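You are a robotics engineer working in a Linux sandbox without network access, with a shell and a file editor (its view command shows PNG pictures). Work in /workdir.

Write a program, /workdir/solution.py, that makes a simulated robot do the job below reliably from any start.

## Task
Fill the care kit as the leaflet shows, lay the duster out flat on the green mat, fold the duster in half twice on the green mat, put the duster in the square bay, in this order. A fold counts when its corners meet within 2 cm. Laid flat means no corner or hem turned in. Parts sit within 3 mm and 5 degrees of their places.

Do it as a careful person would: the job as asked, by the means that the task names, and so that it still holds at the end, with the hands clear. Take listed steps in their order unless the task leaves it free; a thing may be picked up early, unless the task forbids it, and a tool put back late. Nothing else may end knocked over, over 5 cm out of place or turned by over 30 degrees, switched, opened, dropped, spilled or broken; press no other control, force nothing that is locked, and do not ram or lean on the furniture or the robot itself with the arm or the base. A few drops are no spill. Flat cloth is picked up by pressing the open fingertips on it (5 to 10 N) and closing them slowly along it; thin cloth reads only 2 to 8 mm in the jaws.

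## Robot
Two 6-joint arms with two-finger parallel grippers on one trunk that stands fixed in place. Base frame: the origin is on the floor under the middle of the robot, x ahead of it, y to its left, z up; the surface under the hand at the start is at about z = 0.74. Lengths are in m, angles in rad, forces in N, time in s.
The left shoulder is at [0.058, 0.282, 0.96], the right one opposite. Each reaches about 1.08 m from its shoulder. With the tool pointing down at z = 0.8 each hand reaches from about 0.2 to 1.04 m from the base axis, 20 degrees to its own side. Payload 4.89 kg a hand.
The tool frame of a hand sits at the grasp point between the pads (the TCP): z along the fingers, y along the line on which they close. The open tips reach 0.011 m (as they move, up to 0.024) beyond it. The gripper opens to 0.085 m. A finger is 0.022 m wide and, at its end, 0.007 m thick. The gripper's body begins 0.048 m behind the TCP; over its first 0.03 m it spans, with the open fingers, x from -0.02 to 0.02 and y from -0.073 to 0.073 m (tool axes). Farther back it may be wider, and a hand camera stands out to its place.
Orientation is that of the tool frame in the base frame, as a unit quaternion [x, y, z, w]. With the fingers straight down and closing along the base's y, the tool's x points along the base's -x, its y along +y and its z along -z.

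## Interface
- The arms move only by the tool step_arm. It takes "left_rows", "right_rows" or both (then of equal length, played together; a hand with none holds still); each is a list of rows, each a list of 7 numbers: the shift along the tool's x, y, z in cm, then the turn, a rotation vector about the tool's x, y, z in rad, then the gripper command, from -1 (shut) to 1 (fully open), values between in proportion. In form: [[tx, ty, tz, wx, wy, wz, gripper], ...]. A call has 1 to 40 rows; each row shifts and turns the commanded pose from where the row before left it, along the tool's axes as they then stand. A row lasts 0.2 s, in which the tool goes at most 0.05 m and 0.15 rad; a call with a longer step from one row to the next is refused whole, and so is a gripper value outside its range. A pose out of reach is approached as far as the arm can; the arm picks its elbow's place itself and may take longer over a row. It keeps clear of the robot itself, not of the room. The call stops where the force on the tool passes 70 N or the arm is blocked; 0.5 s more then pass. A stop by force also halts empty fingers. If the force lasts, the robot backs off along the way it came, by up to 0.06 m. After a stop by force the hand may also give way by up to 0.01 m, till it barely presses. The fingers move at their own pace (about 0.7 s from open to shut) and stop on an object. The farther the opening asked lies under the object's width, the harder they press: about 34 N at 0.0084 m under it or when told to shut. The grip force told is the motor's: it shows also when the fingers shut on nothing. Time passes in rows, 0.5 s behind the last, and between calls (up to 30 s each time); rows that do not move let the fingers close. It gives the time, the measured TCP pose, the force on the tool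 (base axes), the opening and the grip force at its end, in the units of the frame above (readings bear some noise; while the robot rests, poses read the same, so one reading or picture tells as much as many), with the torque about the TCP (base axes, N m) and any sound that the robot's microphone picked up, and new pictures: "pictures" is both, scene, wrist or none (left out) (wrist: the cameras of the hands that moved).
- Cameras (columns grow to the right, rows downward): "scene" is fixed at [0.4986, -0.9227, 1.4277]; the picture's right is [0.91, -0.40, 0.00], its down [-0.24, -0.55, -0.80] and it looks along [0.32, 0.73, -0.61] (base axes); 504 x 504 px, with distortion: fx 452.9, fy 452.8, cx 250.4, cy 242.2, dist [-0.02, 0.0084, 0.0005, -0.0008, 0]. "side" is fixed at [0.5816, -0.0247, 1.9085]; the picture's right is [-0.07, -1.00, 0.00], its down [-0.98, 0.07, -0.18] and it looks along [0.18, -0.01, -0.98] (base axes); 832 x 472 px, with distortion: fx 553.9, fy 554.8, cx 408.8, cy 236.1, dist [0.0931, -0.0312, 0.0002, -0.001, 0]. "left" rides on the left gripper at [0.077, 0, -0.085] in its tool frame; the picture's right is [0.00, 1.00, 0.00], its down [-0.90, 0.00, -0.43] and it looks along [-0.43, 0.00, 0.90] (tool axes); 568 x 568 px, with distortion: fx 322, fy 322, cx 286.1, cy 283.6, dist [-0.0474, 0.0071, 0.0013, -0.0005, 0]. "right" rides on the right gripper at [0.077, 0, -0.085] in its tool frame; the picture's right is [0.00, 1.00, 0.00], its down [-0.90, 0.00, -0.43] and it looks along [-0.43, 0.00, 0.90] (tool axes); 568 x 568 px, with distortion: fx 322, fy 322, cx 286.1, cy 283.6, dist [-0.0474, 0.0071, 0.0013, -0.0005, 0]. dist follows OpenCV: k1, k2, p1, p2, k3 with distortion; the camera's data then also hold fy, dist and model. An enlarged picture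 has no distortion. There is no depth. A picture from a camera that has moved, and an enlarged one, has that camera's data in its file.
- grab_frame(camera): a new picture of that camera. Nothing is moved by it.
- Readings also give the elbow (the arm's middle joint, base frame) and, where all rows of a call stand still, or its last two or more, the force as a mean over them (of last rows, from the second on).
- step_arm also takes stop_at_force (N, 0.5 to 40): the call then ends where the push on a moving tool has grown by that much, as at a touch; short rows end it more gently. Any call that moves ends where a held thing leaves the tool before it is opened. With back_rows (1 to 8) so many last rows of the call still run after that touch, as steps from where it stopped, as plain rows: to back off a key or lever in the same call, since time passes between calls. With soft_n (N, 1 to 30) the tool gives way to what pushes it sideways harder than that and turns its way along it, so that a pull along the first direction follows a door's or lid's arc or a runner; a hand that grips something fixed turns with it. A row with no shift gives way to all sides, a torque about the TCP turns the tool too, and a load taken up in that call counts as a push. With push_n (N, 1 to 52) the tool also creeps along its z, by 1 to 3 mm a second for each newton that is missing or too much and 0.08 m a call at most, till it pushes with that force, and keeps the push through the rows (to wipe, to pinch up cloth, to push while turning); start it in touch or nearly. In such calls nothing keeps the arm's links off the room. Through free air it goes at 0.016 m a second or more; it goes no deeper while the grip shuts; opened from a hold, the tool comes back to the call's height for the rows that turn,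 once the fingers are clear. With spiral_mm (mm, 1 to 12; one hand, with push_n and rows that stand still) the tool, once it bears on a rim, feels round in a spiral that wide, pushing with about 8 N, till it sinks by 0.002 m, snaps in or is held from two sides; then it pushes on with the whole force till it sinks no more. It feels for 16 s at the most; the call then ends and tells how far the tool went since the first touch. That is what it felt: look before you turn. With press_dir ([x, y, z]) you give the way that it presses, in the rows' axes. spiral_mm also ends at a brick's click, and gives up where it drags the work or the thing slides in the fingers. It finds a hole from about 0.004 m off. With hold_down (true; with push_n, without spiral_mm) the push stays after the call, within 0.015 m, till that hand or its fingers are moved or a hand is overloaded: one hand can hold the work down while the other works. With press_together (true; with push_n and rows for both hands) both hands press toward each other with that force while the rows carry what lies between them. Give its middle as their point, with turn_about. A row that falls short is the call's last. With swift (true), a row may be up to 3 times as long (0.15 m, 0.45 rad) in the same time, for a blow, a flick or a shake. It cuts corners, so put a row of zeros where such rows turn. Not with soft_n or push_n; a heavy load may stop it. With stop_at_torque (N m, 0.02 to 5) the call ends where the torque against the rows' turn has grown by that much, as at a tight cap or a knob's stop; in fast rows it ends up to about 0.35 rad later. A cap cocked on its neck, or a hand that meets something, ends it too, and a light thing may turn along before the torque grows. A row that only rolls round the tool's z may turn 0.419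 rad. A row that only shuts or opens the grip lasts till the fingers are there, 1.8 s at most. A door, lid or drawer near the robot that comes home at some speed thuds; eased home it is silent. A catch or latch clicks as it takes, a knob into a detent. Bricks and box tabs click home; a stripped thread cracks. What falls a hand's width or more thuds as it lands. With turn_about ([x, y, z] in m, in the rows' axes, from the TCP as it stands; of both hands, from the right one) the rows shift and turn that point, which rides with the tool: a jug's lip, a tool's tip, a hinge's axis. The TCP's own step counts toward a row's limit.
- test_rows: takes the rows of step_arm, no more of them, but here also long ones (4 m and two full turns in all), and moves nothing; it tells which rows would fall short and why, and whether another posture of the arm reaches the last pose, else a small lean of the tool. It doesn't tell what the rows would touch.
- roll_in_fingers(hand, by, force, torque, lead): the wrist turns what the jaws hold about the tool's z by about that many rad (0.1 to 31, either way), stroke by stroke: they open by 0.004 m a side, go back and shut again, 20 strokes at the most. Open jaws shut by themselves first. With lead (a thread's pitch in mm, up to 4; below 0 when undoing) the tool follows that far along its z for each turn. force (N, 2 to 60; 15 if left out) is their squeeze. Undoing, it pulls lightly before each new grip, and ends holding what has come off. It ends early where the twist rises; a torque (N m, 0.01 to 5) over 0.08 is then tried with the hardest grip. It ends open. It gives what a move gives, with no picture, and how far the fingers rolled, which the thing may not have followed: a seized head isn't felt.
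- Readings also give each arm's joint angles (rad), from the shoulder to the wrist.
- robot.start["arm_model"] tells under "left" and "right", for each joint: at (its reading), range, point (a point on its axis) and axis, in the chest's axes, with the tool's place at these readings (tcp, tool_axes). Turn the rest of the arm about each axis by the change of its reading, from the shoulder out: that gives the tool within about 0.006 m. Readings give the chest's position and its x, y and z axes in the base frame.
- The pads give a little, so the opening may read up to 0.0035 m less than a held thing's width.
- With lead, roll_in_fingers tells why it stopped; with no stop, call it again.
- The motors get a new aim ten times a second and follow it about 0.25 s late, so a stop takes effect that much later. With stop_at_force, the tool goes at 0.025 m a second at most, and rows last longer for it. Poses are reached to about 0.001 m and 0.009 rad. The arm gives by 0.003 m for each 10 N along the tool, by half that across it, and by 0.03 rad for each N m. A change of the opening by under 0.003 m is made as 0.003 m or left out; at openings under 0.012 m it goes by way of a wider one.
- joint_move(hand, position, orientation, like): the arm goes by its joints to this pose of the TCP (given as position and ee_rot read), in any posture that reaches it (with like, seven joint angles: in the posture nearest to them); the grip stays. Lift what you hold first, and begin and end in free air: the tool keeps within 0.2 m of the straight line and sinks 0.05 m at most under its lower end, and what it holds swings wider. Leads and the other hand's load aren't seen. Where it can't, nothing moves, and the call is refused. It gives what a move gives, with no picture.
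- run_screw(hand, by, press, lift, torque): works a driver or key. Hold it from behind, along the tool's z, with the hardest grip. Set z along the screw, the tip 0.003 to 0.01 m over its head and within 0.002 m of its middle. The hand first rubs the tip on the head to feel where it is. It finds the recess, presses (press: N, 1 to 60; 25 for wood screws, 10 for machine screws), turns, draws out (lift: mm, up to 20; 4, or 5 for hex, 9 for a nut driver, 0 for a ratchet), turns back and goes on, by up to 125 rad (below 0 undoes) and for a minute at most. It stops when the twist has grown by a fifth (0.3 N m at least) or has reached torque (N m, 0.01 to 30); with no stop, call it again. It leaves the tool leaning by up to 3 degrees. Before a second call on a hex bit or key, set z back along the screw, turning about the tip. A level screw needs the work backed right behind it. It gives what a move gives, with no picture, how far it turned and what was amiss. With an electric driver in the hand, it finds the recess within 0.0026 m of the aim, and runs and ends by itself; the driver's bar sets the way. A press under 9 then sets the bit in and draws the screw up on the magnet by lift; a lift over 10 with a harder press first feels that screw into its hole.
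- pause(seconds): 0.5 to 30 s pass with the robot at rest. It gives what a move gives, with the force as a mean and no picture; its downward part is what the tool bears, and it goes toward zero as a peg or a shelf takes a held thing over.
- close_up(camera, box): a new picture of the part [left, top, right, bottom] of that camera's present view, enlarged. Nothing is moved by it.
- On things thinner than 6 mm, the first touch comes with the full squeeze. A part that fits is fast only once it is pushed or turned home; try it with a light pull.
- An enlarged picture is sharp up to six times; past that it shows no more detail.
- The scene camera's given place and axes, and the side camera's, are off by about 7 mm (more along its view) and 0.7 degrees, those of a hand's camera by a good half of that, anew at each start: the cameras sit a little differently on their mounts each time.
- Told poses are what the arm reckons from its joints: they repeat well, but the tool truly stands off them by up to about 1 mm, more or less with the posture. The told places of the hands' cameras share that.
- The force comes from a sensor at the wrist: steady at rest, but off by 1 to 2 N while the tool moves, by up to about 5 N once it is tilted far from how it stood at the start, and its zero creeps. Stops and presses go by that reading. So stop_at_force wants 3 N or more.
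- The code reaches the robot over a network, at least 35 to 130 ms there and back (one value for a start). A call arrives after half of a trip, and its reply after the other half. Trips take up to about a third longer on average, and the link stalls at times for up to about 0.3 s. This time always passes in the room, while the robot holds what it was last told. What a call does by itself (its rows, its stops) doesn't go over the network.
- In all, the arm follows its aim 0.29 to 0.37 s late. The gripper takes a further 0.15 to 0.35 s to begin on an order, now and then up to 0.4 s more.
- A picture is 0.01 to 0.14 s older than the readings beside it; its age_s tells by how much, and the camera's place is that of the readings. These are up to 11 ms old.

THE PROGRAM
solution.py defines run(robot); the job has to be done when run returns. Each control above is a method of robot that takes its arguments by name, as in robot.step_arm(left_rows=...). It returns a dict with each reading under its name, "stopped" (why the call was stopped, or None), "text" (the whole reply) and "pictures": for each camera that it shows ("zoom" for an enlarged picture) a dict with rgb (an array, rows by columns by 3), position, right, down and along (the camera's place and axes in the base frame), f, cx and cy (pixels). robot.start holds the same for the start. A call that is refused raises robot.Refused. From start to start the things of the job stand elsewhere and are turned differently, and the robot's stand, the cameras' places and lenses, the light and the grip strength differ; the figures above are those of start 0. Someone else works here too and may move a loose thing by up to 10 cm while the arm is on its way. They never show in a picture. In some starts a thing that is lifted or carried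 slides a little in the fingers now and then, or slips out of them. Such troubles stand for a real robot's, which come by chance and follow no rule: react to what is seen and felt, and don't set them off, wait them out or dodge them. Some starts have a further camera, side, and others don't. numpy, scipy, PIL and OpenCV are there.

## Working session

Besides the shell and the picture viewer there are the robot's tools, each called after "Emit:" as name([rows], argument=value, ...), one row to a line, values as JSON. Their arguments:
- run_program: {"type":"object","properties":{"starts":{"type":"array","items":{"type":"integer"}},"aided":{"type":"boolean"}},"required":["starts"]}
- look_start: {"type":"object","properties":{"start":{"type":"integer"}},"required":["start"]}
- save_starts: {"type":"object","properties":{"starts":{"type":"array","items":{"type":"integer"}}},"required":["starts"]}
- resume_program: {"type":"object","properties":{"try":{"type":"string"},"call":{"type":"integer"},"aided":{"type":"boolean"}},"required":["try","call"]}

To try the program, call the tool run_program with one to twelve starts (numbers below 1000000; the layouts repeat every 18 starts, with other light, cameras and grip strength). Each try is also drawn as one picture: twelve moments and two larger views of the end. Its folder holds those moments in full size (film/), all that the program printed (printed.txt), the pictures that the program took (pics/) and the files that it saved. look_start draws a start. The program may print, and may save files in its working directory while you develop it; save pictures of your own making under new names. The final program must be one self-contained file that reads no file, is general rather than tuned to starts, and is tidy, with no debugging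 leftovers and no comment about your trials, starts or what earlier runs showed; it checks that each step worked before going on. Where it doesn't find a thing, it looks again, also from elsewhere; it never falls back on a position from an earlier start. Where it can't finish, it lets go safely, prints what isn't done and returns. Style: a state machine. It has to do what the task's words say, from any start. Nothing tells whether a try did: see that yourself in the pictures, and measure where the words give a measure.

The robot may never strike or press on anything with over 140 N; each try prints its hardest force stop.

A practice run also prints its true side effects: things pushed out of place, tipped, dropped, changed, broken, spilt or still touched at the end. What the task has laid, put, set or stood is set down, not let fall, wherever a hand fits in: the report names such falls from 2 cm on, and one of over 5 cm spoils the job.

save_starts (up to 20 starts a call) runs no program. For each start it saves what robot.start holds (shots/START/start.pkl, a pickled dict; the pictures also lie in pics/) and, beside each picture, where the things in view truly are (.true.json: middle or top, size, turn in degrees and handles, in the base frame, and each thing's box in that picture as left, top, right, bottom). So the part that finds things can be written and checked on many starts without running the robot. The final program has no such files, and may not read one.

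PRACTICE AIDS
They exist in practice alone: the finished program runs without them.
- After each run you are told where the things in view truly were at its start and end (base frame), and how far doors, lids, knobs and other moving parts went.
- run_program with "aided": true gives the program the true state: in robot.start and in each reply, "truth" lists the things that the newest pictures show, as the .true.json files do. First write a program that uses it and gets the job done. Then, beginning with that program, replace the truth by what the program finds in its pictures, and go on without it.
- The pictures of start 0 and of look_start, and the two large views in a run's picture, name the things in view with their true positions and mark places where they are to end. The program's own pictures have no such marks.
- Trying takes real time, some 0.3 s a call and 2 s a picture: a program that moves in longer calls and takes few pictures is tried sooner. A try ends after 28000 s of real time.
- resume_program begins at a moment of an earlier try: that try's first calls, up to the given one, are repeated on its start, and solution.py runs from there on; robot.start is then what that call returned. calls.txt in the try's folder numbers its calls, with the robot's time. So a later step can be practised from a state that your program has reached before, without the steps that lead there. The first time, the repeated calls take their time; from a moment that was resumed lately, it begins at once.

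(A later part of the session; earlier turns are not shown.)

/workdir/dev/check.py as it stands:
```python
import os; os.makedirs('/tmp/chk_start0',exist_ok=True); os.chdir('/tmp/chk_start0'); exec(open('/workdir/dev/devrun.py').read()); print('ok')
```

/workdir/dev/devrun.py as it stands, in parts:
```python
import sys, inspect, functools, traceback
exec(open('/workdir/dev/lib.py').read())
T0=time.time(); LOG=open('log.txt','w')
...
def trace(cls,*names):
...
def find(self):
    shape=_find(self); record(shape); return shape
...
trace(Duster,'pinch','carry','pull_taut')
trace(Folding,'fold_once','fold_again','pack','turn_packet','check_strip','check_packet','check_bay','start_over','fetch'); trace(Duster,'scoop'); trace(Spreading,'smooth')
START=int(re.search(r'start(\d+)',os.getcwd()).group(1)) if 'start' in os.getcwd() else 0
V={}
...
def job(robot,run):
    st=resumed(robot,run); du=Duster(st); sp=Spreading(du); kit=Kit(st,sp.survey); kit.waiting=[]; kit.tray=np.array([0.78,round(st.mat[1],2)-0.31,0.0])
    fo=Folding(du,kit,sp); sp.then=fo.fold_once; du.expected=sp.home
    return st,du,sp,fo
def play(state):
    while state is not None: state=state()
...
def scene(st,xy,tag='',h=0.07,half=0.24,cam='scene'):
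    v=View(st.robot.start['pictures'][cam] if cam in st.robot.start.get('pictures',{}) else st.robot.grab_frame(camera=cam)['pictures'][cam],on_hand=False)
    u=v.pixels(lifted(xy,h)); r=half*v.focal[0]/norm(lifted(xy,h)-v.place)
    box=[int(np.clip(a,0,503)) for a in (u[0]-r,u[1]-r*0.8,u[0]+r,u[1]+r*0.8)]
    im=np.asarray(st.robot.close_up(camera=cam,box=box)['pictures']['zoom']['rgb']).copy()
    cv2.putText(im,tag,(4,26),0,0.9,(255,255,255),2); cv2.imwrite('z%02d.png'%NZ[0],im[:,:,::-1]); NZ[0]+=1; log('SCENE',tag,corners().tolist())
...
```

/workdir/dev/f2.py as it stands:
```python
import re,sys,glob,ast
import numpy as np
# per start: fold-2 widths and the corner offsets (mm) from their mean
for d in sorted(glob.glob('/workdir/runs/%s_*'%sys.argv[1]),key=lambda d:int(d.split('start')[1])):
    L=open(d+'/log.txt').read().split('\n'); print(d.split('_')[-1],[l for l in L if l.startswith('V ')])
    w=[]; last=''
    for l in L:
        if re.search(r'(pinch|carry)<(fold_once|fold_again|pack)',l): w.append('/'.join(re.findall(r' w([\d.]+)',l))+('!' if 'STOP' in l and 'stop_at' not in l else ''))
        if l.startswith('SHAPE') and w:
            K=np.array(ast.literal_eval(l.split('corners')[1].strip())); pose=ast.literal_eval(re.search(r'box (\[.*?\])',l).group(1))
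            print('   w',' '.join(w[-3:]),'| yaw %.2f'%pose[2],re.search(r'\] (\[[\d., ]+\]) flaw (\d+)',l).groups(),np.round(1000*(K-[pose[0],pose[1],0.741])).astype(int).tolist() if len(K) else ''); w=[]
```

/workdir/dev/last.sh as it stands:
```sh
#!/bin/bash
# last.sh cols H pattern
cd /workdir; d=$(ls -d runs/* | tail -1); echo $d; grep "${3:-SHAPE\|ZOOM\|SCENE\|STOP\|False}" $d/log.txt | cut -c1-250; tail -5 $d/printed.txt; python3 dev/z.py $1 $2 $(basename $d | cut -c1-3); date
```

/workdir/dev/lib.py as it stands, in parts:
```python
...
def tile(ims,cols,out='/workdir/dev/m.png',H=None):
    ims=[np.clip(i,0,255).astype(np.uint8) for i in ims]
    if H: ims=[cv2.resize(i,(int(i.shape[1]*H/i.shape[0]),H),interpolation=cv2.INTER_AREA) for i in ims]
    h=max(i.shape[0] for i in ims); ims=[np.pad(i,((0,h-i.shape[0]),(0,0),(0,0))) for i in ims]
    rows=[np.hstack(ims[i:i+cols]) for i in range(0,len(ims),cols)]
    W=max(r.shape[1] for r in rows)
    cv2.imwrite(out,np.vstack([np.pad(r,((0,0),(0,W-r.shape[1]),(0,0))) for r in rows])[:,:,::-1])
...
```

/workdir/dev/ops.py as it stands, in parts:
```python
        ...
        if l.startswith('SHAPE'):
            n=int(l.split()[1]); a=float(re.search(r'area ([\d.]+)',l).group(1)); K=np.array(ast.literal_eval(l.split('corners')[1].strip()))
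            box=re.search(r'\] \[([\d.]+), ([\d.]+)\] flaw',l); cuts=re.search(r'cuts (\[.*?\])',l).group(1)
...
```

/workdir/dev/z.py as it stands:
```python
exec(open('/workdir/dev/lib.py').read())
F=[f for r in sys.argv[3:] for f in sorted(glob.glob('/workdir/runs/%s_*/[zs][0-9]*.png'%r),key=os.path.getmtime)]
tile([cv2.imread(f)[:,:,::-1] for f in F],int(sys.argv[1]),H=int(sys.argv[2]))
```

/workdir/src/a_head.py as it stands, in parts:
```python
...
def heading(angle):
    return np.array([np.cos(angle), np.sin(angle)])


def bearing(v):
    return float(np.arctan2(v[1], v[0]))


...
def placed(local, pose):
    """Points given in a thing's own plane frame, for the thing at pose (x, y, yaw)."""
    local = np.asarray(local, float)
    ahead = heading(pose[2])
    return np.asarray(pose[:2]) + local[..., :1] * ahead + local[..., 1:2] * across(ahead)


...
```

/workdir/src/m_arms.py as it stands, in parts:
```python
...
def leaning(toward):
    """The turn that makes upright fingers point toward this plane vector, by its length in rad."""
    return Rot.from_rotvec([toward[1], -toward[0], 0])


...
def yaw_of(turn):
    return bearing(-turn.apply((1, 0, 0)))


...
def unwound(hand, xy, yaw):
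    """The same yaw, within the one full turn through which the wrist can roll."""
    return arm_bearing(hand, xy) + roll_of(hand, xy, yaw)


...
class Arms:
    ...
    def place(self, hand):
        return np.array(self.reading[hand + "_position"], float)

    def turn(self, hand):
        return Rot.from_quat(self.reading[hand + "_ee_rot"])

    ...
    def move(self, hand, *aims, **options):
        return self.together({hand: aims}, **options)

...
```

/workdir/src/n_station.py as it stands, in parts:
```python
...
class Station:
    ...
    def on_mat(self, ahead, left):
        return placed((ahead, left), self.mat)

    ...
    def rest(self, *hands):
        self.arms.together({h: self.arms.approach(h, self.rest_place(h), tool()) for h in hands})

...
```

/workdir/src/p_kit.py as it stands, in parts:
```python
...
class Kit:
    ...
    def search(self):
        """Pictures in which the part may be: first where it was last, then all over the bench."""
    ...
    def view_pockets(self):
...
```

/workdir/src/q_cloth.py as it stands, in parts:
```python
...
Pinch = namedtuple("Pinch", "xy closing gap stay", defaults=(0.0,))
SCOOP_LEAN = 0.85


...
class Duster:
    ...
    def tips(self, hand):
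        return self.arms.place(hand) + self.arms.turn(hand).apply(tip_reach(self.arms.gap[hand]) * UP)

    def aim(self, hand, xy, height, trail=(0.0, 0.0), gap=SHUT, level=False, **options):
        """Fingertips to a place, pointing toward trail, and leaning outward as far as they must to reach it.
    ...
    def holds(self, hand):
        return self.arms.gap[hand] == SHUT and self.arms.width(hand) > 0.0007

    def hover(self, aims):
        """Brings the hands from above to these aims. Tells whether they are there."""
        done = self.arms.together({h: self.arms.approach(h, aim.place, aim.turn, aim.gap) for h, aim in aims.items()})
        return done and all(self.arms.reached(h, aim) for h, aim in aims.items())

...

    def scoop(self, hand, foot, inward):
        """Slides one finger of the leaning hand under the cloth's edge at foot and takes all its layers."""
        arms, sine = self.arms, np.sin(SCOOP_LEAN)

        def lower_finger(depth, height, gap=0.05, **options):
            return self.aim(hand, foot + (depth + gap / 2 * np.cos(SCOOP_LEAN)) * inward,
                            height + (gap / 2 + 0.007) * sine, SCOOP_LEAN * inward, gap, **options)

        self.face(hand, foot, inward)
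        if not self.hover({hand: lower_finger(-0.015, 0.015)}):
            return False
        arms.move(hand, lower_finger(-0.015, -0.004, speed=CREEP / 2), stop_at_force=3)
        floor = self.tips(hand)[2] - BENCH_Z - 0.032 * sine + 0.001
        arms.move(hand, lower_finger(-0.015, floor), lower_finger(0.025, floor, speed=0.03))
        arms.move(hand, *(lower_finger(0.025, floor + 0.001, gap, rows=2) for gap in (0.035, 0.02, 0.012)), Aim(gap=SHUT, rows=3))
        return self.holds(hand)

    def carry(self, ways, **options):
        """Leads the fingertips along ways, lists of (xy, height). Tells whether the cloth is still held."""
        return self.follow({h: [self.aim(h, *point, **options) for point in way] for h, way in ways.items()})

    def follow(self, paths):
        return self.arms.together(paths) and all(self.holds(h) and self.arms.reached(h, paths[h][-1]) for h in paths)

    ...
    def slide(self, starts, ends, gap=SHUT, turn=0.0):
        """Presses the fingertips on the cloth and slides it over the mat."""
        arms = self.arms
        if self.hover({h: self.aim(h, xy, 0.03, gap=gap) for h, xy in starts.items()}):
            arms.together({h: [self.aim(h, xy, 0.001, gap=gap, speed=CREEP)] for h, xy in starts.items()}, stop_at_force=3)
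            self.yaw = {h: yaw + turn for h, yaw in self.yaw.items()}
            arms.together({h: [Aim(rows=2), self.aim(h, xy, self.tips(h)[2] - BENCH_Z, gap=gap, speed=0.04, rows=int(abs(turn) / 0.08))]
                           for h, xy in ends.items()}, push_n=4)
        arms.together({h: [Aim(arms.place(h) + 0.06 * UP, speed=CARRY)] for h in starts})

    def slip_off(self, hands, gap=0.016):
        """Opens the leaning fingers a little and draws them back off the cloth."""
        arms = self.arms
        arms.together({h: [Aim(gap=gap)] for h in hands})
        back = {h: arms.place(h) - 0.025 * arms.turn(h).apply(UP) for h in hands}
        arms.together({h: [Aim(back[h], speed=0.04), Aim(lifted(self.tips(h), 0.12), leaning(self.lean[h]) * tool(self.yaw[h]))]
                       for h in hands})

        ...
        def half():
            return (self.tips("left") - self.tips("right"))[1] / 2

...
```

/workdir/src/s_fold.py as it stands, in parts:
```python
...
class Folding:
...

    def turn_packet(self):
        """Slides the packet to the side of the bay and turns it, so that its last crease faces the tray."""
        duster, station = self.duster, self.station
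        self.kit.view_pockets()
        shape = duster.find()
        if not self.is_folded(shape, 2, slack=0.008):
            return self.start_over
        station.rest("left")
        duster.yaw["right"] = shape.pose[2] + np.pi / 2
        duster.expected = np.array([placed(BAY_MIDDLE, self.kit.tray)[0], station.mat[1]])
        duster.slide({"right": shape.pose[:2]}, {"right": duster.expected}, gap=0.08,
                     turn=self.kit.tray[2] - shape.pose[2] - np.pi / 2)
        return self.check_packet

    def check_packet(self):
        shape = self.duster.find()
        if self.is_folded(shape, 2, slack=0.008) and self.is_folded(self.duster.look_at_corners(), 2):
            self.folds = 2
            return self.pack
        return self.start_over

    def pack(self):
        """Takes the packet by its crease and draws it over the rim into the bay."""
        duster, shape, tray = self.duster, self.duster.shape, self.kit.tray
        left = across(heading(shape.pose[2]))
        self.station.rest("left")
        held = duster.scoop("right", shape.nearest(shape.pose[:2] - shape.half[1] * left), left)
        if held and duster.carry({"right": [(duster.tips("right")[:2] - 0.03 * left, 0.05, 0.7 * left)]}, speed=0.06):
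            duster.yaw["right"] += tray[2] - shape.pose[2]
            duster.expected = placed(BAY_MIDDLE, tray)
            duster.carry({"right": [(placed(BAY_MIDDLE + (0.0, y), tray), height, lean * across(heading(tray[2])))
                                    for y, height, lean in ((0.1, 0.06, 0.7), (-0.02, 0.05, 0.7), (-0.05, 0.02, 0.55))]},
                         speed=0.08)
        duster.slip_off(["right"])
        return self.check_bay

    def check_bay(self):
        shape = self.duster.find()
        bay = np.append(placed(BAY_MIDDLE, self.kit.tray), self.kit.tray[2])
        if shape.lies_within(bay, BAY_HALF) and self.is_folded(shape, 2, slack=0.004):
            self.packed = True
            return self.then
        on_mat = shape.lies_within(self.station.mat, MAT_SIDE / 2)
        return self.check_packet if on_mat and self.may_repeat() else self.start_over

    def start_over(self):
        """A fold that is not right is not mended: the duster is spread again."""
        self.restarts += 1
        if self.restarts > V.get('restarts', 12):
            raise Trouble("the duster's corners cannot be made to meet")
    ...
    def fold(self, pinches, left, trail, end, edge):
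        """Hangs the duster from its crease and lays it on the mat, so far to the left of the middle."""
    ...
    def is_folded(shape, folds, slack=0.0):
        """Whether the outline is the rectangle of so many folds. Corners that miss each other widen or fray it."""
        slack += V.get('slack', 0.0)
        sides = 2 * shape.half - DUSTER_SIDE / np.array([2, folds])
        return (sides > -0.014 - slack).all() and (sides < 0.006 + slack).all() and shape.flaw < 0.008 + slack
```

```bash
cd /workdir; python3 dev/ops.py 044; sed -i 's/(pinch|carry)<(fold_once|fold_again|pack)/(pinch|carry|scoop)<(fold|pack)/' dev/f2.py; python3 dev/f2.py 044; grep -h "STOP" runs/044_start62/log.txt | grep -v stop_at | cut -c1-300
```

```text
start60 [0:0.22] corner [1:0.34] hem [2:0.38] hem [3:0.88 268x291 c[11,4,4,3] z 0 1 2 0] smooth [4:0.95 289x292 c[2,3,4,0] z 0 1 2 0] [5:0.49 147x297 F1 3D30 xy28 z 17 6 12 13] [6:0.26 153x153 F2 3D35 xy35 z 12 9 0 1] [7:0.26 150x153 F2 3D35 xy35 z 12 9 0 0] [8:0.26 156x152 F2 3D31 xy31 z 20 16 5 5]

start61 [0:0.17] corner [1:0.38] hem [2:0.51] hem [3:0.89 281x283 c[5,5,1,5] z 6 0 0 0] smooth [4:0.94 290x287 c[4,1,0,4] z 7 2 0 0] [5:0.49 148x292 F1 3D27 xy26 z 10 0 2 4] [6:0.27 158x153 F2 3D46 xy46 z 1 0 10 0] [7:0.26 152x156 F2 3D45 xy45 z 1 0 11 0] [8:0.27 155x157 F2 3D40 xy38 z 6 18 16 5] [9:0.24] [10:0.24] corner [11:0.35] hem [12:0.38] hem [13:0.38] hem-FAIL [14:0.38] hem [15:0.42] corner [16:0.35] hem [17:0.92 285x288 c[6,1,7,11] z 2 0 0 21] smooth [18:0.95 292x290 c[4,2,5,4] z 3 0 0 16] [19:0.49 146x295 F1 3D10 xy9 z 7 2 0 0] [20:0.27 160x154 F2 3D44 xy41 z 18 9 0 10] [21:0.26 152x158 F2 3D45 xy41 z 19 9 0 11] [22:0.28 158x160 F2 3D59 xy59 z 11 14 19 9]

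start62 [0:0.32] corner [1:0.27] hem-FAIL [2:0.27] hem [3:0.28] hem [4:0.67] hem [5:0.89 270x290 c[3,2,6,15] z 0 7 8 7] smooth [6:0.92 288x291 c[1,3,5,13] z 0 6 6 6] brush_ [7:0.93 289x290 c[1,3,5,6] z 0 9 6 6] clean [8:0.94 289x291 c[2,5,5,9] z 7 9 4 6] smooth [9:0.96 294x292 c[2,4,2,9] z 3 9 4 7] brush_ [10:0.96 294x292 c[2,3,2,7] z 3 9 4 7] [11:0.50 148x296 F1 3D12 xy10 z 6 13 5 0] [12:0.27 159x151 F2 3D19 xy19 z 0 0 7 0] [13:0.26 149x153 F2 3D21 xy20 z 0 0 8 0] [14:0.28 153x159 F2 3D50 xy50 z 5 5 9 6]

start63 [0:0.19] corner [1:0.37] hem [2:0.48] hem [3:0.93 287x291 c[10,1,6,3] z 31 0 0 0] smooth [4:0.93 284x291 c[8,2,5,1] z 26 0 0 0] clean [5:0.90 271x295 c[8,1,9,2] z 26 0 0 0] smooth [6:0.95 293x293 c[7,2,2,5] z 8 0 2 0] clean-FAIL [7:0.94 288x293 c[7,2,1,26] z 0 0 4 0] brush_ [8:0.95 291x292 c[7,1,1,8] z 0 0 0 0] clean [9:0.92 282x296 c[9,2,3,1] z 0 0 0 0] smooth [10:0.98 295x294 c[6,1,2,2] z 1 0 0 0] [11:0.50 148x298 F1 3D4 xy4 z 7 8 5 4] [12:0.28 167x154 F2 3D42 xy41 z 7 6 0 2] [13:0.27 151x163 F2 3D42 xy42 z 7 6 0 2] [14:0.28 151x167 F2 3D42 xy42 z 7 6 0 2] corner-FAIL [15:0.27 150x163 F2 3D43 xy42 z 7 6 0 2] corner [16:0.23 140x149 F2 3D75 xy75 z 0 0 2 14] corner [17:0.16] corner [18:0.40] hem [19:0.71] hem-FAIL [20:0.72] hem [21:0.93 288x289 c[2,2,17,11] z 14 23 7 8] smooth [22:0.96 293x292 c[3,3,10,21] z 14 12 7 9] brush_ [23:0.96 294x292 c[2,3,8,10] z 12 9 7 9] [24:0.47 145x293 F1 3D18 xy15 z 20 9 0 10] [25:0.27 159x149 F2 3D27 xy26 z 22 7 5 0] [26:0.25 144x156 F2 3D27 xy25 z 22 7 5 0] [27:0.27 153x157 F2 3D36 xy35 z 25 14 10 5]

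start64 [0:0.23] corner [1:0.47] hem-FAIL [2:0.47] hem [3:0.80] hem [4:0.86 290x263 c[13,5,3,0] z 0 0 0 0] brush_ [5:0.86 292x262 c[5,3,1,14] z 0 10 -19 0] clean [6:0.88 265x294 c[9,2,5,5] z 0 12 0 0] smooth [7:0.97 294x294 c[3,1,3,3] z 0 10 1 0] [8:0.50 148x297 F1 3D4 xy1 z 0 0 4 3] [9:0.25 149x150 F2 3D17 xy17 z 1 1 4 0] [10:0.25 149x146 F2 3D17 xy17 z 1 1 4 0] [11:0.26 155x151 F2 3D14 xy14 z 7 6 10 5]

start65 [0:0.22] corner [1:0.27] hem [2:0.38] hem [3:0.61] hem-FAIL [4:0.61] hem [5:0.87 262x291 c[3,2,2,18] z 12 0 0 5] smooth [6:0.94 291x289 c[2,4,3,2] z 6 23 0 4] [7:0.48 147x294 F1 3D10 xy10 z 0 3 0 0] [8:0.26 152x153 F2 3D18 xy17 z 7 0 6 5] [9:0.25 150x147 F2 3D18 xy9 z 26 8 12 11] [10:0.28 152x162 F2 3D27 xy27 z 17 6 12 10]

start66 [0:0.28] corner [1:0.43] hem [2:0.47] hem [3:0.92 282x291 c[1,2,3,0] z 0 9 0 2] smooth [4:0.96 294x292 c[1,3,3,1] z 0 9 1 1] [5:0.50 149x296 F1 3D15 xy9 z 0 13 0 0] [6:0.27 154x152 F2 3D27 xy26 z 5 17 1 2] [7:0.25 148x148 F2 3D26 xy26 z 4 15 0 1] [8:0.26 154x148 F2 3D28 xy24 z 13 24 9 9]

start67 [0:0.26] corner [1:0.40] hem [2:0.45] hem [3:0.89 282x283 c[3,4,4,0] z 12 0 16 2] smooth [4:0.93 287x287 c[2,2,3,1] z 7 0 17 3] [5:0.48 145x291 F1 3D15 xy15 z 9 0 0 2] [6:0.26 156x148 F2 3D47 xy47 z 0 6 0 5] [7:0.26 147x153 F2 3D48 xy48 z 0 7 0 6] [8:0.26 150x150 F2 3D38 xy38 z 7 11 5 12]

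start68 [0:0.24] corner [1:0.36] hem [2:0.72] hem [3:0.95 288x295 c[0,1,1,0] z 3 0 0 0] smooth [4:0.97 295x294 c[2,1,3,1] z 5 0 0 2] [5:0.49 147x295 F1 3D3 xy1 z 0 3 1 0] [6:0.25 151x149 F2 3D9 xy7 z 3 7 0 2] [7:0.24 147x146 F2 3D9 xy6 z 3 7 0 2] [8:0.25 150x147 F2 3D10 xy7 z 9 12 5 7]

start69 [0:0.18] corner [1:0.40] hem [2:0.61] hem [3:0.87 289x270 c[1,1,4] z 13 3 0 5] smooth [4:0.93 293x289 c[1,3,4,30] z 13 17 1 5] brush_ [5:0.94 293x289 c[1,3,2,29] z 13 13 1 5] clean-FAIL [6:0.70] hem [7:0.91 273x295 c[3,6,3,5] z 6 8 1 6] smooth [8:0.96 293x292 c[5,2,10,4] z 10 6 1 5] brush_ [9:0.96 292x292 c[4,2,10,4] z 10 15 1 5] [10:0.49 147x295 F1 3D26 xy19 z 13 18 0 0] [11:0.26 157x149 F2 3D19 xy17 z 17 0 2 1] [12:0.25 147x152 F2 3D19 xy18 z 17 0 3 2] [13:0.26 149x156 F2 3D23 xy18 z 22 5 7 6]

start70 [0:0.27] corner [1:0.29] hem [2:0.28] hem [3:0.75] hem [4:0.90 282x288 c[4,3,4,31] z 0 0 0 3] smooth [5:0.95 291x292 c[1,3,5,3] z 0 0 0 4] [6:0.49 147x295 F1 3D9 xy9 z 3 3 0 0] [7:0.27 165x151 F2 3D39 xy39 z 4 4 4 4] [8:0.27 149x162 F2 3D38 xy38 z 4 4 4 4] [9:0.27 149x165 F2 3D38 xy38 z 4 4 4 4] corner [10:0.34] hem [11:0.41] hem-FAIL [12:0.45] hem [13:0.46] hem [14:0.47] hem [15:0.91 285x289 c[6,4,3,32] z 0 0 0 0] smooth [16:0.94 292x290 c[3,4,4,20] z 0 0 0 0] brush_ [17:0.94 290x290 c[4,4,2,21] z 0 0 0 0] clean [18:0.92 285x291 c[6,1,1,21] z 0 0 0 0] smooth [19:0.94 291x291 c[5,0,1,20] z 0 0 0 0] brush_ [20:0.94 291x291 c[5,0,1,21] z 0 0 0 0] flip [21:0.80] hem [22:0.72] hem [23:0.72] corner [24:0.26] hem

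start71 [0:0.24] corner [1:0.38] hem [2:0.40] hem [3:0.52] hem [4:0.49] hem [5:0.85 255x294 c[4,4,5,1] z 1 1 0 0] smooth [6:0.98 294x296 c[3,3,4,1] z 0 1 0 1] [7:0.50 148x298 F1 3D7 xy6 z 1 0 0 4] [8:0.27 160x151 F2 3D40 xy40 z 1 2 4 8] [9:0.26 149x158 F2 3D41 xy41 z 1 2 3 8] [10:0.28 150x158 F2 3D45 xy42 z 6 7 28 13] [11:0.40] [12:0.40] corner-FAIL [13:0.40] corner [14:0.36] hem [15:0.46] hem [16:0.91 285x285 c[5,3,3,16] z 1 0 6 0] smooth [17:0.95 292x291 c[3,1,1,2] z 0 0 3 1] [18:0.49 147x296 F1 3D6 xy6 z 4 4 5 0] [19:0.26 155x149 F2 3D23 xy23 z 8 0 0 3] [20:0.25 146x154 F2 3D23 xy23 z 8 0 0 3] [21:0.28 153x162 F2 3D43 xy43 z 13 5 9 9]

start60 ["V {'rounds': 16, 'restarts': 1, 'slack': 0.006, 'edge1': False, 'trail1': 0.7}"]
   w 2.3/4.1 2.3/2.3 2.3/2.3 | yaw -0.03 ('[150.0, 297.0]', '6') [[73, 134, 17], [50, 150, 6], [70, -141, 12], [51, -148, 13]]
   w 7.5/8.1 4.1/3.5 3.5/3.5 | yaw -0.07 ('[153.0, 153.0]', '10') [[-63, 81, 12], [-66, 59, 9], [-44, 77, 0], [-73, 57, 1]]
   w 3.2 3.2 3.2 | yaw 0.03 ('[156.0, 152.0]', '11') [[72, 71, 20], [49, 71, 16], [70, 59, 5], [48, 82, 5]]
start61 ["V {'rounds': 16, 'restarts': 1, 'slack': 0.006, 'edge1': True}"]
   w 2.8/3.2 2.8/2.8 2.8/2.8 | yaw 0.03 ('[150.0, 292.0]', '9') [[-76, 142, 10], [-67, -150, 0], [-67, -146, 2], [-50, 148, 4]]
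   w 3.6/9.7 3.6/9.2 3.2/9.7 | yaw -0.01 ('[158.0, 153.0]', '9') [[-50, 83, 1], [-86, 54, 0], [-58, 72, 10], [-49, 67, 0]]
   w 2.4 2.4 2.4 | yaw 0.05 ('[155.0, 157.0]', '8') [[75, 59, 6], [46, 84, 18], [65, 58, 16], [56, 61, 5]]
   w 3.2/2.8 2.8/2.8 2.8/2.8 | yaw -0.00 ('[147.0, 294.0]', '3') [[-70, -148, 7], [-63, 141, 2], [-70, 148, 0], [-74, -145, 0]]
   w 4.3/3.6 4.1/3.6 4.1/3.6 | yaw 0.05 ('[160.0, 154.0]', '10') [[-70, 72, 18], [-61, 59, 9], [-96, 40, 0], [-75, 72, 10]]
   w 3.6 3.2 3.6 | yaw 0.08 ('[158.0, 160.0]', '12') [[80, 45, 11], [54, 63, 14], [37, 86, 19], [72, 61, 9]]
start62 ["V {'rounds': 16, 'restarts': 1, 'slack': 0.006, 'edge1': True}"]
   w 4.5/4.5 3.3/2.4 2.7/2.4 | yaw 0.00 ('[148.0, 299.0]', '3') [[-70, 148, 6], [-63, 140, 13], [-69, -153, 5], [-71, -147, 0]]
   w 3.9/4.5 3.9/4.5 3.9/3.9 | yaw 0.05 ('[159.0, 151.0]', '7') [[-86, 62, 0], [-67, 66, 0], [-70, 70, 7], [-68, 70, 0]]
   w 3.3 2.7 2.7 | yaw 0.10 ('[153.0, 159.0]', '16') [[60, 84, 5], [64, 67, 5], [84, 40, 9], [71, 58, 6]]
start63 ["V {'rounds': 16, 'restarts': 1, 'slack': 0.006, 'edge1': False, 'trail1': 0.7}"]
   w 2.9/2.9 2.9/2.9 2.9/2.9 | yaw 0.00 ('[149.0, 302.0]', '3') [[70, 148, 7], [71, 144, 8], [70, -149, 5], [72, -146, 4]]
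   w 4.1/4.1 4.1/4.1 4.1/4.1 | yaw 0.07 ('[167.0, 154.0]', '8') [[-95, 46, 7], [-69, 65, 6], [-64, 74, 0], [-64, 72, 2]]
   w 2.9/2.9 2.9/2.9 2.9/2.9 | yaw -0.00 ('[145.0, 298.0]', '12') [[64, 144, 20], [68, 144, 9], [43, -146, 0], [58, -142, 10]]
   w 4.3/4.1 4.1/4.1 4.1/4.1 | yaw -0.03 ('[159.0, 149.0]', '4') [[-61, 70, 22], [-80, 58, 7], [-65, 53, 5], [-58, 73, 0]]
   w 2.9 2.9 2.9 | yaw 0.09 ('[153.0, 157.0]', '6') [[62, 57, 25], [42, 86, 14], [37, 73, 10], [59, 73, 5]]
start64 ["V {'rounds': 16, 'restarts': 1, 'slack': 0.006, 'edge1': True}"]
   w 2.7/2.7 2.7/2.7 2.7/2.7 | yaw 0.00 ('[148.0, 298.0]', '3') [[-71, 148, 0], [-71, -147, 0], [-71, -148, 4], [-70, 147, 3]]
   w 4.1/6.0 4.1/6.0 3.6/5.3 | yaw 0.03 ('[149.0, 150.0]', '10') [[-79, 59, 1], [-74, 71, 1], [-73, 73, 4], [-66, 70, 0]]
   w 2.4 2.0 2.4 | yaw -0.03 ('[155.0, 151.0]', '10') [[63, 75, 7], [73, 70, 6], [75, 67, 10], [71, 66, 5]]
start65 ["V {'rounds': 16, 'restarts': 1, 'slack': 0.006, 'edge1': True}"]
   w 3.2/3.2 2.9/2.4 2.9/2.4 | yaw 0.01 ('[149.0, 294.0]', '6') [[-68, 152, 0], [-68, 142, 3], [-65, -148, 0], [-70, -139, 0]]
   w 12.0/4.5 11.5/4.0 4.8/3.5 | yaw -0.01 ('[152.0, 153.0]', '4') [[-74, 76, 7], [-57, 79, 0], [-61, 70, 6], [-59, 70, 5]]
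   w 3.2 3.2 3.2 | yaw 0.07 ('[152.0, 162.0]', '4') [[67, 85, 17], [72, 75, 6], [66, 58, 12], [63, 64, 10]]
start66 ["V {'rounds': 16, 'restarts': 1, 'slack': 0.006, 'edge1': False, 'trail1': 0.7}"]
   w 2.9/3.1 2.9/2.9 2.9/2.9 | yaw -0.01 ('[150.0, 300.0]', '3') [[69, 148, 0], [69, -145, 13], [70, -153, 0], [70, 139, 0]]
   w 3.1/9.6 3.1/3.9 3.1/3.6 | yaw -0.02 ('[154.0, 152.0]', '9') [[-64, -75, 5], [-70, -72, 17], [-88, -63, 1], [-79, -57, 2]]
   w 2.9 2.9 2.9 | yaw 0.04 ('[154.0, 148.0]', '10') [[-81, 58, 13], [-73, 53, 24], [-70, 77, 9], [-64, 74, 9]]
start67 ["V {'rounds': 16, 'restarts': 1, 'slack': 0.006, 'edge1': True}"]
   w 2.7/2.7 2.7/2.7 2.7/2.7 | yaw -0.01 ('[146.0, 292.0]', '5') [[-70, 145, 9], [-73, -144, 0], [-58, -151, 0], [-74, 143, 2]]
   w 4.0/4.0 4.0/4.0 4.0/4.0 | yaw 0.02 ('[156.0, 148.0]', '12') [[-63, 75, 0], [-71, 70, 6], [-98, 43, 0], [-68, 71, 5]]
   w 3.2 2.7 3.2 | yaw -0.01 ('[150.0, 150.0]', '7') [[71, 71, 7], [71, 52, 11], [47, 82, 5], [69, 72, 12]]
start68 ["V {'rounds': 16, 'restarts': 1, 'slack': 0.006, 'edge1': True}"]
   w 2.9/3.2 2.9/2.9 2.9/2.9 | yaw 0.00 ('[148.0, 298.0]', '3') [[-67, -149, 0], [-67, -149, 3], [-70, 148, 1], [-71, 147, 0]]
   w 4.5/4.0 4.5/4.0 4.5/4.0 | yaw 0.05 ('[151.0, 149.0]', '2') [[-76, 68, 3], [-77, 67, 7], [-72, 72, 0], [-76, 67, 2]]
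   w 3.2 2.9 2.9 | yaw 0.04 ('[150.0, 147.0]', '10') [[69, 71, 9], [68, 69, 12], [75, 71, 5], [71, 74, 7]]
start69 ["V {'rounds': 16, 'restarts': 1, 'slack': 0.006, 'edge1': False, 'trail1': 0.7}"]
   w 3.2/2.5 2.7/2.5 2.7/2.5 | yaw 0.00 ('[149.0, 298.0]', '3') [[65, -148, 13], [58, 133, 18], [70, 148, 0], [70, -145, 0]]
   w 4.0/4.5 4.0/4.5 4.0/4.5 | yaw 0.02 ('[157.0, 149.0]', '5') [[-70, -69, 17], [-66, -74, 0], [-82, -68, 2], [-68, -75, 1]]
   w 7.3 6.7 7.3 | yaw -0.04 ('[149.0, 156.0]', '5') [[-72, 63, 22], [-75, 69, 5], [-68, 81, 7], [-76, 67, 6]]
start70 ["V {'rounds': 16, 'restarts': 1, 'slack': 0.006, 'edge1': True}"]
   w 2.7/2.7 2.7/2.7 2.7/2.7 | yaw -0.00 ('[148.0, 295.0]', '4') [[-72, -150, 3], [-69, -141, 3], [-67, 150, 0], [-71, 145, 0]]
   w 4.4/4.8 4.4/4.4 4.4/4.4 | yaw 0.13 ('[165.0, 151.0]', '10') [[-99, 44, 4], [-73, 60, 4], [-70, 71, 4], [-71, 68, 4]]
start71 ["V {'rounds': 16, 'restarts': 1, 'slack': 0.006, 'edge1': True}"]
   w 2.8/3.2 2.8/2.8 2.8/2.8 | yaw 0.00 ('[148.0, 298.0]', '2') [[-67, -150, 1], [-73, -148, 0], [-70, 150, 0], [-66, 144, 4]]
   w 4.3/4.1 4.3/4.1 4.3/4.1 | yaw -0.07 ('[160.0, 151.0]', '13') [[-64, -74, 1], [-68, -74, 2], [-95, -48, 4], [-68, -66, 8]]
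   w 2.4 2.4 2.4 | yaw -0.01 ('[150.0, 158.0]', '15') [[-75, 73, 6], [-75, 76, 7], [-44, 89, 28], [-63, 51, 13]]
   w 2.8/4.1 2.8/2.4 2.8/2.4 | yaw 0.01 ('[148.0, 295.0]', '4') [[-71, 147, 4], [-71, -143, 4], [-67, -148, 5], [-73, 147, 0]]
   w 4.3/4.8 4.1/4.8 4.1/4.3 | yaw -0.09 ('[155.0, 149.0]', '4') [[-75, -67, 8], [-69, -70, 0], [-87, -55, 0], [-77, -66, 3]]
   w 3.6 3.6 3.6 | yaw 0.05 ('[153.0, 162.0]', '8') [[-81, 45, 13], [-72, 70, 5], [-62, 84, 9], [-75, 58, 9]]
   #41 t=110/178 pinch<lay_by_hem {'push_n': 9} l[0.7278, 0.2642, 0.7925] F[-3.1, -2.5, 9.3] w11.7 r[0.7737, 0.0006, 0.7689] F[-0.2, -0.7, -0.3] w2.4 STOP stopped in row 5 (left hand): the held thing left the tool; the commanded pose is now the 
   #42 t=111/179 follow<carry<lay_by_hem  l[0.7286, 0.264, 0.7937] F[-0.9, 0.0, -0.3] w0.0 r[0.7738, 0.0005, 0.769] F[0.0, -0.6, 0.3] w2.4 STOP stopped in row 1 (left hand): the force on the tool passed its limit at 70 N (the readings
```

```bash
cd /workdir; cat > dev/fs.py <<'EOF'
exec(open('/workdir/dev/lib.py').read())
# fs.py H crop run:start:n ...
H=int(sys.argv[1]); cols=int(sys.argv[2]); ims=[]
for a in sys.argv[3:]:
    r,s,ns=a.split(':')
    for n in ns.split(','):
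        im=cv2.imread('/workdir/runs/%s_start%s/s%02d.png'%(r,s,int(n)))[:,:,::-1].copy()
        L=[l for l in open('/workdir/runs/%s_start%s/log.txt'%(r,s)) if l.startswith('SHAPE %s '%n)][-1]
        a=float(re.search(r'area ([\d.]+)',L).group(1)); h,w=im.shape[:2]
        k=115 if a<0.33 else 185
        im=np.ascontiguousarray(im[h//2-k:h//2+k,w//2-k:w//2+k]); im=cv2.resize(im,(H,H),interpolation=cv2.INTER_CUBIC); cv2.putText(im,'%s.%s'%(s,n),(4,16),0,0.55,(255,255,255),2); ims.append(im)
tile(ims,cols,H=H)
EOF
python3 dev/fs.py 310 6 044:60:4,5,6 044:61:4,5,6 044:61:18,19,20 044:63:10,11,12 044:67:4,5,6 044:70:5,6,7 044:71:6,7,8 044:66:4,5,6
```

```text
(no output)
```

View /workdir/dev/m.png

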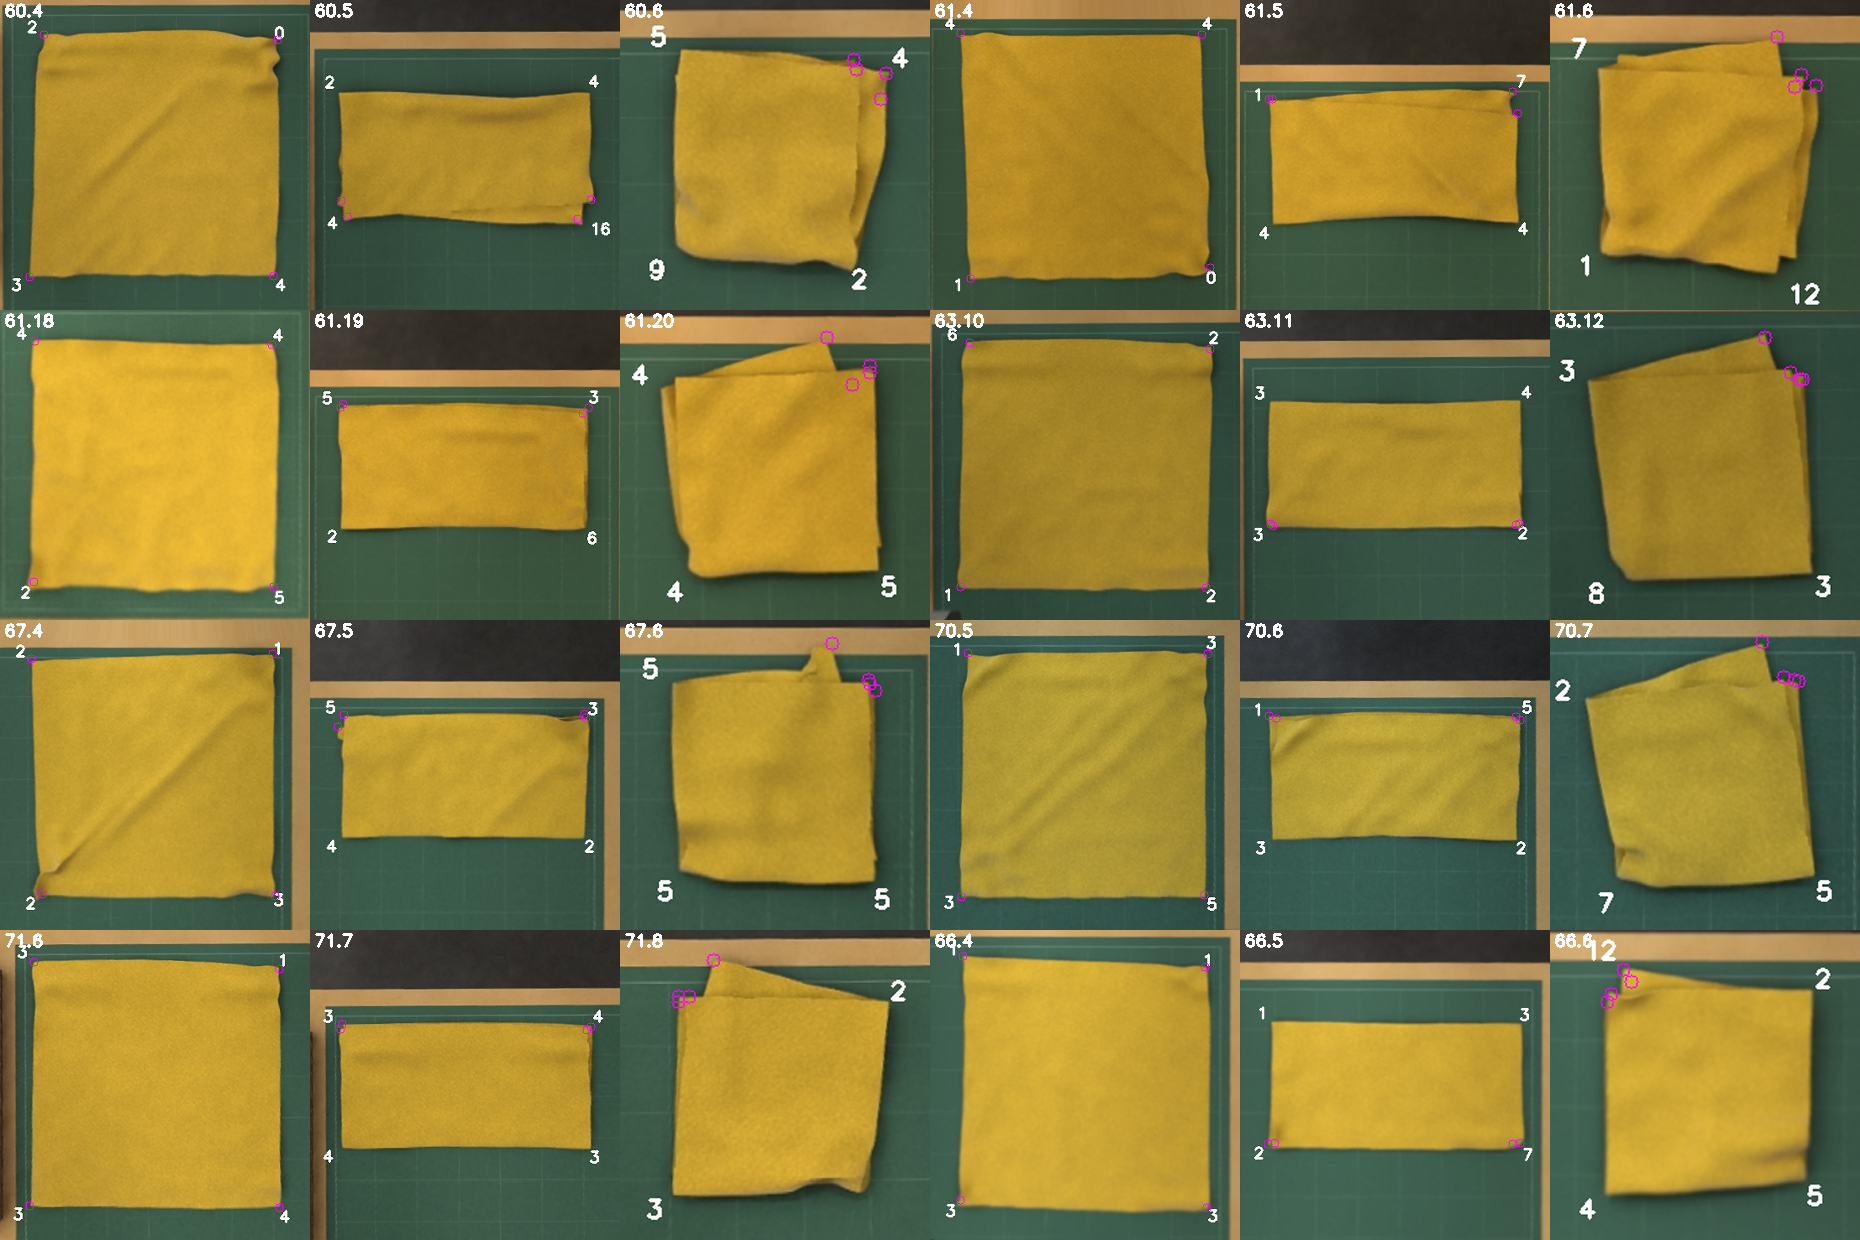

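```bash
cd /workdir; python3 - <<'EOF'
import re
p='/workdir/src/q_cloth.py'; s=open(p).read()
a=s.index('    def scoop(self'); b=s.index('    def carry(self, ways')
s=s[:a]+'''    def grip_overhang(self, hand, foot, inward):
        """Takes all layers by their faces where they stand out over the edge of the bench."""
        arms = self.arms

        def at(depth, gap=0.05, **options):
            return self.aim(hand, foot + depth * inward, 0.002, 1.2 * inward, gap, **options)

        self.yaw[hand] = bearing(inward) - np.pi / 2
        if not (self.hover({hand: at(-0.025)}) and arms.move(hand, at(GRIP_DEPTH, speed=0.03), stop_at_force=6)):
            return False
        arms.move(hand, at(GRIP_DEPTH, 0.025, rows=2), Aim(gap=SHUT, rows=3))
        return self.holds(hand)

'''+s[b:]
s=s.replace('SCOOP_LEAN = 0.85\n','GRIP_DEPTH = 0.025\n')
s=s.replace("rows=int(abs(turn) / 0.08))]","rows=int(abs(turn) / 0.1))]")
open(p,'w').write(s)
p='/workdir/src/s_fold.py'; s=open(p).read()
a=s.index('    def turn_packet(self'); b=s.index('    def check_packet(')
s=s[:a]+'''    def turn_packet(self):
        """Slides the packet well onto the mat and turns it, so that its last crease faces the robot."""
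        duster, station = self.duster, self.station
        self.kit.view_pockets()
        shape = duster.find()
        if not self.is_folded(shape, 2, slack=0.008):
            return self.start_over
        station.rest("left")
        duster.yaw["right"] = shape.pose[2] + 2.7
        duster.expected = station.on_mat(-0.08, 0.03)
        duster.slide({"right": shape.pose[:2]}, {"right": duster.expected}, gap=0.08, turn=station.mat[2] - shape.pose[2] - np.pi)
        return self.check_packet

'''+s[b:]
a=s.index('    def pack(self'); b=s.index('    def check_bay(')
s=s[:a]+'''    def pack(self):
        """Slides the crease out over the edge of the bench, takes it there and draws the packet into the bay."""
        duster, station, shape, tray = self.duster, self.station, self.duster.shape, self.kit.tray
        station.rest("left")
        duster.yaw["right"] = shape.pose[2]
        duster.expected = station.on_mat(station.edge + shape.half[0] - GRIP_DEPTH - 0.01, 0.03)
        duster.slide({"right": shape.pose[:2]}, {"right": duster.expected}, gap=0.08, turn=station.mat[2] - shape.pose[2])
        shape = duster.find()
        ahead = heading(shape.pose[2])
        hook = V.get('hook', lambda tag: None)
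        if duster.grip_overhang("right", shape.pose[:2] - shape.half[0] * ahead, ahead):
            hook('grip')
            tail, goal = duster.tips("right")[:2] + 0.12 * ahead, placed(BAY_MIDDLE + (0.0, 0.29), tray)
            path = [duster.aim("right", duster.tips("right"), 0.035, ahead, speed=0.06)]
            for share in np.linspace(0.2, 1.0, 5):
                angle = (1 - share) * shape.pose[2] + share * (tray[2] + np.pi / 2)
                duster.yaw["right"] = angle - np.pi / 2
                path.append(duster.aim("right", tail + share * (goal - tail) - 0.12 * heading(angle), 0.04, 0.8 * heading(angle), speed=0.08))
            duster.expected = placed(BAY_MIDDLE, tray)
            if duster.follow({"right": path}):
                hook('swung')
                duster.carry({"right": [(placed(BAY_MIDDLE + (0.0, y), tray), height, lean * heading(angle))
                                        for y, height, lean in ((0.1, 0.06, 0.7), (-0.02, 0.05, 0.7), (-0.05, 0.02, 0.55))]}, speed=0.08)
                hook('down')
        duster.slip_off(["right"])
        return self.check_bay

'''+s[b:]
open(p,'w').write(s)
p='/workdir/dev/devrun.py'; s=open(p).read()
s=s.replace("trace(Duster,'scoop')","trace(Duster,'grip_overhang')")
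open(p,'w').write(s)
EOF
cat > dev/exp.py <<'EOF'
def run(robot):
    st,du,sp,fo=job(robot,'031_start41'); A=st.arms
    du.lean['left']=np.array([0.4,0]); V.update(restarts=0,slack=0.01); fo.kit.view_pockets=lambda:None
    for h in HANDS: du.yaw[h]=unwound(h,A.place(h),yaw_of(leaning(-du.lean[h])*A.turn(h)))
    du.pinch=lambda p:True
    fo.fold({},0.07,0.6,-0.05,True); del du.pinch
    V['hook']=lambda tag: scene(st,du.tips('right')[:2]+(0.03,0.03),tag,h=du.tips('right')[2]-0.74,half=0.14)
    play(fo.turn_packet)
EOF
python3 dev/check.py
```

```text
ok
```

Emit:
resume_program(try="031_start41", call=155, aided=true)

```text
start 41: the program ran to its end; ended at 520 s after 46 calls; force stops 0; side effects: none; picture: runs/045_start41/film.png
truly, at the start (base frame, m): wax tin middle [0.761, 0.271, 0.753], turned -130.0 degrees; horsehair brush middle [0.619, 0.165, 0.756], turned -153.0 degrees; balm bottle middle [0.717, 0.155, 0.779], turned 28.0 degrees; edge slicker middle [0.801, 0.351, 0.771], turned -61.0 degrees; duster middle [0.873, 0.178, 0.758], its own corners [[0.896, 0.301, 0.741], [0.901, 0.198, 0.741], [0.909, 0.027, 0.741], [0.828, 0.225, 0.742]], 28% lying open; green mat top [0.79, -0.11, 0.74], turned -90.0 degrees; square bay top [0.738, -0.42, 0.745], turned -90.0 degrees; care kit tray middle [0.78, -0.42, 0.751], turned -90.0 degrees; door lever middle [0.389, 0.672, 1.021], turned to -0.0 degrees (shut 0.0, open 40.0)
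truly, at the end (base frame, m): wax tin middle [0.625, 0.499, 0.753], turned -52.0 degrees; horsehair brush middle [0.619, 0.165, 0.756], turned -153.0 degrees; balm bottle middle [0.692, 0.489, 0.779], turned 111.0 degrees; edge slicker middle [0.801, 0.351, 0.771], turned -61.0 degrees; duster middle [0.737, -0.435, 0.754], its own corners [[0.803, -0.454, 0.746], [0.806, -0.493, 0.746], [0.797, -0.507, 0.746], [0.81, -0.433, 0.746]], 24% lying open; green mat top [0.79, -0.11, 0.74], turned -90.0 degrees; square bay top [0.737, -0.42, 0.745], turned -90.0 degrees; care kit tray middle [0.78, -0.42, 0.751], turned -90.0 degrees; care kit leaflet middle [1.073, -0.368, 0.873], turned -89.0 degrees; door lever middle [0.389, 0.672, 1.021], turned to -0.0 degrees (shut 0.0, open 40.0)
truly, parts that move: door lever turns from 0 (shut) to 40 (open) degrees: -0 at the start, -0 to -0 on the way, -0 at the end
```

```bash
cd /workdir; dev/last.sh 3 420 'SHAPE\|SCENE\|STOP\|False\|grip_over\|TEXT\|<pack'
```

```text
runs/045_start41
SHAPE 0  area 0.263 open 0.27 top 0.762 box [0.6982, -0.0455, 0.0232] [152.0, 152.0] flaw 3 cuts [10, 2, 3, 4] D [14, 17, 2, 7, 16, 15] corners [[0.633, -0.126, 0.743], [0.625, -0.114, 0.744], [0.623, -0.116, 0.75], [0.633, -0.126, 0.741]]
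   #11 t=442/117 slide<turn_packet<play {'stop_at_force': 3} r[0.6981, -0.0455, 0.757] F[-0.3, -0.4, 2.1] w80.0 STOP stopped in row 8 (right hand): the force on the tool changed by as much as was asked; the 
   TEXT right hand out of reach, approached as far as the arm can: row 9 (row 9: joint 6 at its end (1 is at the shoulder); short by 0.0 m and 0.017 rad)
SHAPE 1  area 0.264 open 0.27 top 0.762 box [0.7015, -0.0521, 0.686] [151.0, 154.0] flaw 3 cuts [9, 2, 3, 5] D [15, 17, 2, 7, 16, 15] corners [[0.699, -0.156, 0.743], [0.685, -0.151, 0.744], [0.685, -0.154, 0.75], [0.699, -0.156, 0.741]]
SHAPE 1 c area 0.257 open 0.27 top 0.762 box [0.7002, -0.0536, 0.6703] [148.0, 154.0] flaw 3 cuts [3, 10, 3, 5] D [15, 17, 2, 7, 16, 15] corners [[0.699, -0.156, 0.743], [0.685, -0.151, 0.744], [0.685, -0.154, 0.75], [0.699, -0.156, 0.741]]
   #25 t=479/165 rest<pack<play  l[0.6184, 0.2894, 0.9792] F[0.3, -0.4, 0.3] w85.3 
   #26 t=483/168 hover<slide<pack  r[0.6993, -0.0544, 0.7803] F[-0.6, -0.1, 1.0] w80.3 
   #27 t=486/174 slide<pack<play {'stop_at_force': 3} r[0.7007, -0.0539, 0.7572] F[-2.1, -0.3, 3.1] w80.3 STOP stopped in row 7 (right hand): the force on the tool changed by as much as was asked; the 
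   #28 t=489/186 slide<pack<play {'push_n': 4} r[0.6159, -0.0793, 0.7568] F[0.7, 0.8, 5.2] w80.9 
   #29 t=490/190 slide<pack<play  r[0.6151, -0.0799, 0.815] F[-0.2, -0.1, 0.3] w80.3 
SHAPE 2  area 0.235 open 0.25 top 0.763 box [0.6237, -0.0786, -0.0127] [136.0, 152.0] flaw 8 cuts [14, 1, 5, 4] D [13, 18, 2, 8, 16, 15] corners [[0.56, -0.158, 0.722], [0.554, -0.146, 0.721], [0.548, -0.148, 0.726], [0.562, -0.159, 0.721]]
   #32 t=498/200 hover<grip_overhang<pack  r[0.5098, -0.0766, 0.7497] F[-3.7, -0.5, -0.8] w50.5 
   #33 t=501/205 grip_overhang<pack {'stop_at_force': 6} r[0.5596, -0.0777, 0.7492] F[-4.0, -2.0, -0.8] w50.5 
   #34 t=503/210 grip_overhang<pack  r[0.5542, -0.0766, 0.7518] F[-12.2, -0.2, -0.1] w5.2 
grip_overhang(right,[0.5554, -0.0777],[0.9999, -0.0127]) -> True
SCENE grip [[0.564, -0.153, 0.715], [0.556, -0.139, 0.717], [0.554, -0.126, 0.711], [0.565, -0.156, 0.714]]
   #37 t=509/238 follow<pack<play  r[0.7412, -0.2682, 0.7985] F[-4.1, -0.7, -0.3] w3.2 
SCENE swung [[0.806, -0.278, 0.741], [0.795, -0.281, 0.749], [0.77, -0.283, 0.753], [0.802, -0.282, 0.741]]
   #40 t=513/256 follow<carry<pack  r[0.7387, -0.4835, 0.7814] F[-2.4, 0.5, 2.7] w3.2 
SCENE down [[0.803, -0.454, 0.746], [0.803, -0.493, 0.746], [0.774, -0.494, 0.746], [0.81, -0.434, 0.746]]
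   #43 t=514/263 slip_off<pack<play  r[0.7388, -0.4833, 0.7806] F[-2.3, 0.0, 0.7] w15.9 
   #44 t=517/268 slip_off<pack<play  r[0.7393, -0.4715, 0.8598] F[-1.0, -0.3, 0.6] w15.9 
SHAPE 3  area 0.234 open 0.24 top 0.776 box [0.7365, -0.4325, 0.0486] [153.0, 134.0] flaw 10 cuts [0, 1, 4] D [39, 75, 22, 17, 53, 60] corners [[0.803, -0.454, 0.746], [0.806, -0.493, 0.746], [0.797, -0.507, 0.746], [0.81, -0.433, 0.746]]
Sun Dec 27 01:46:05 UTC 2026
```

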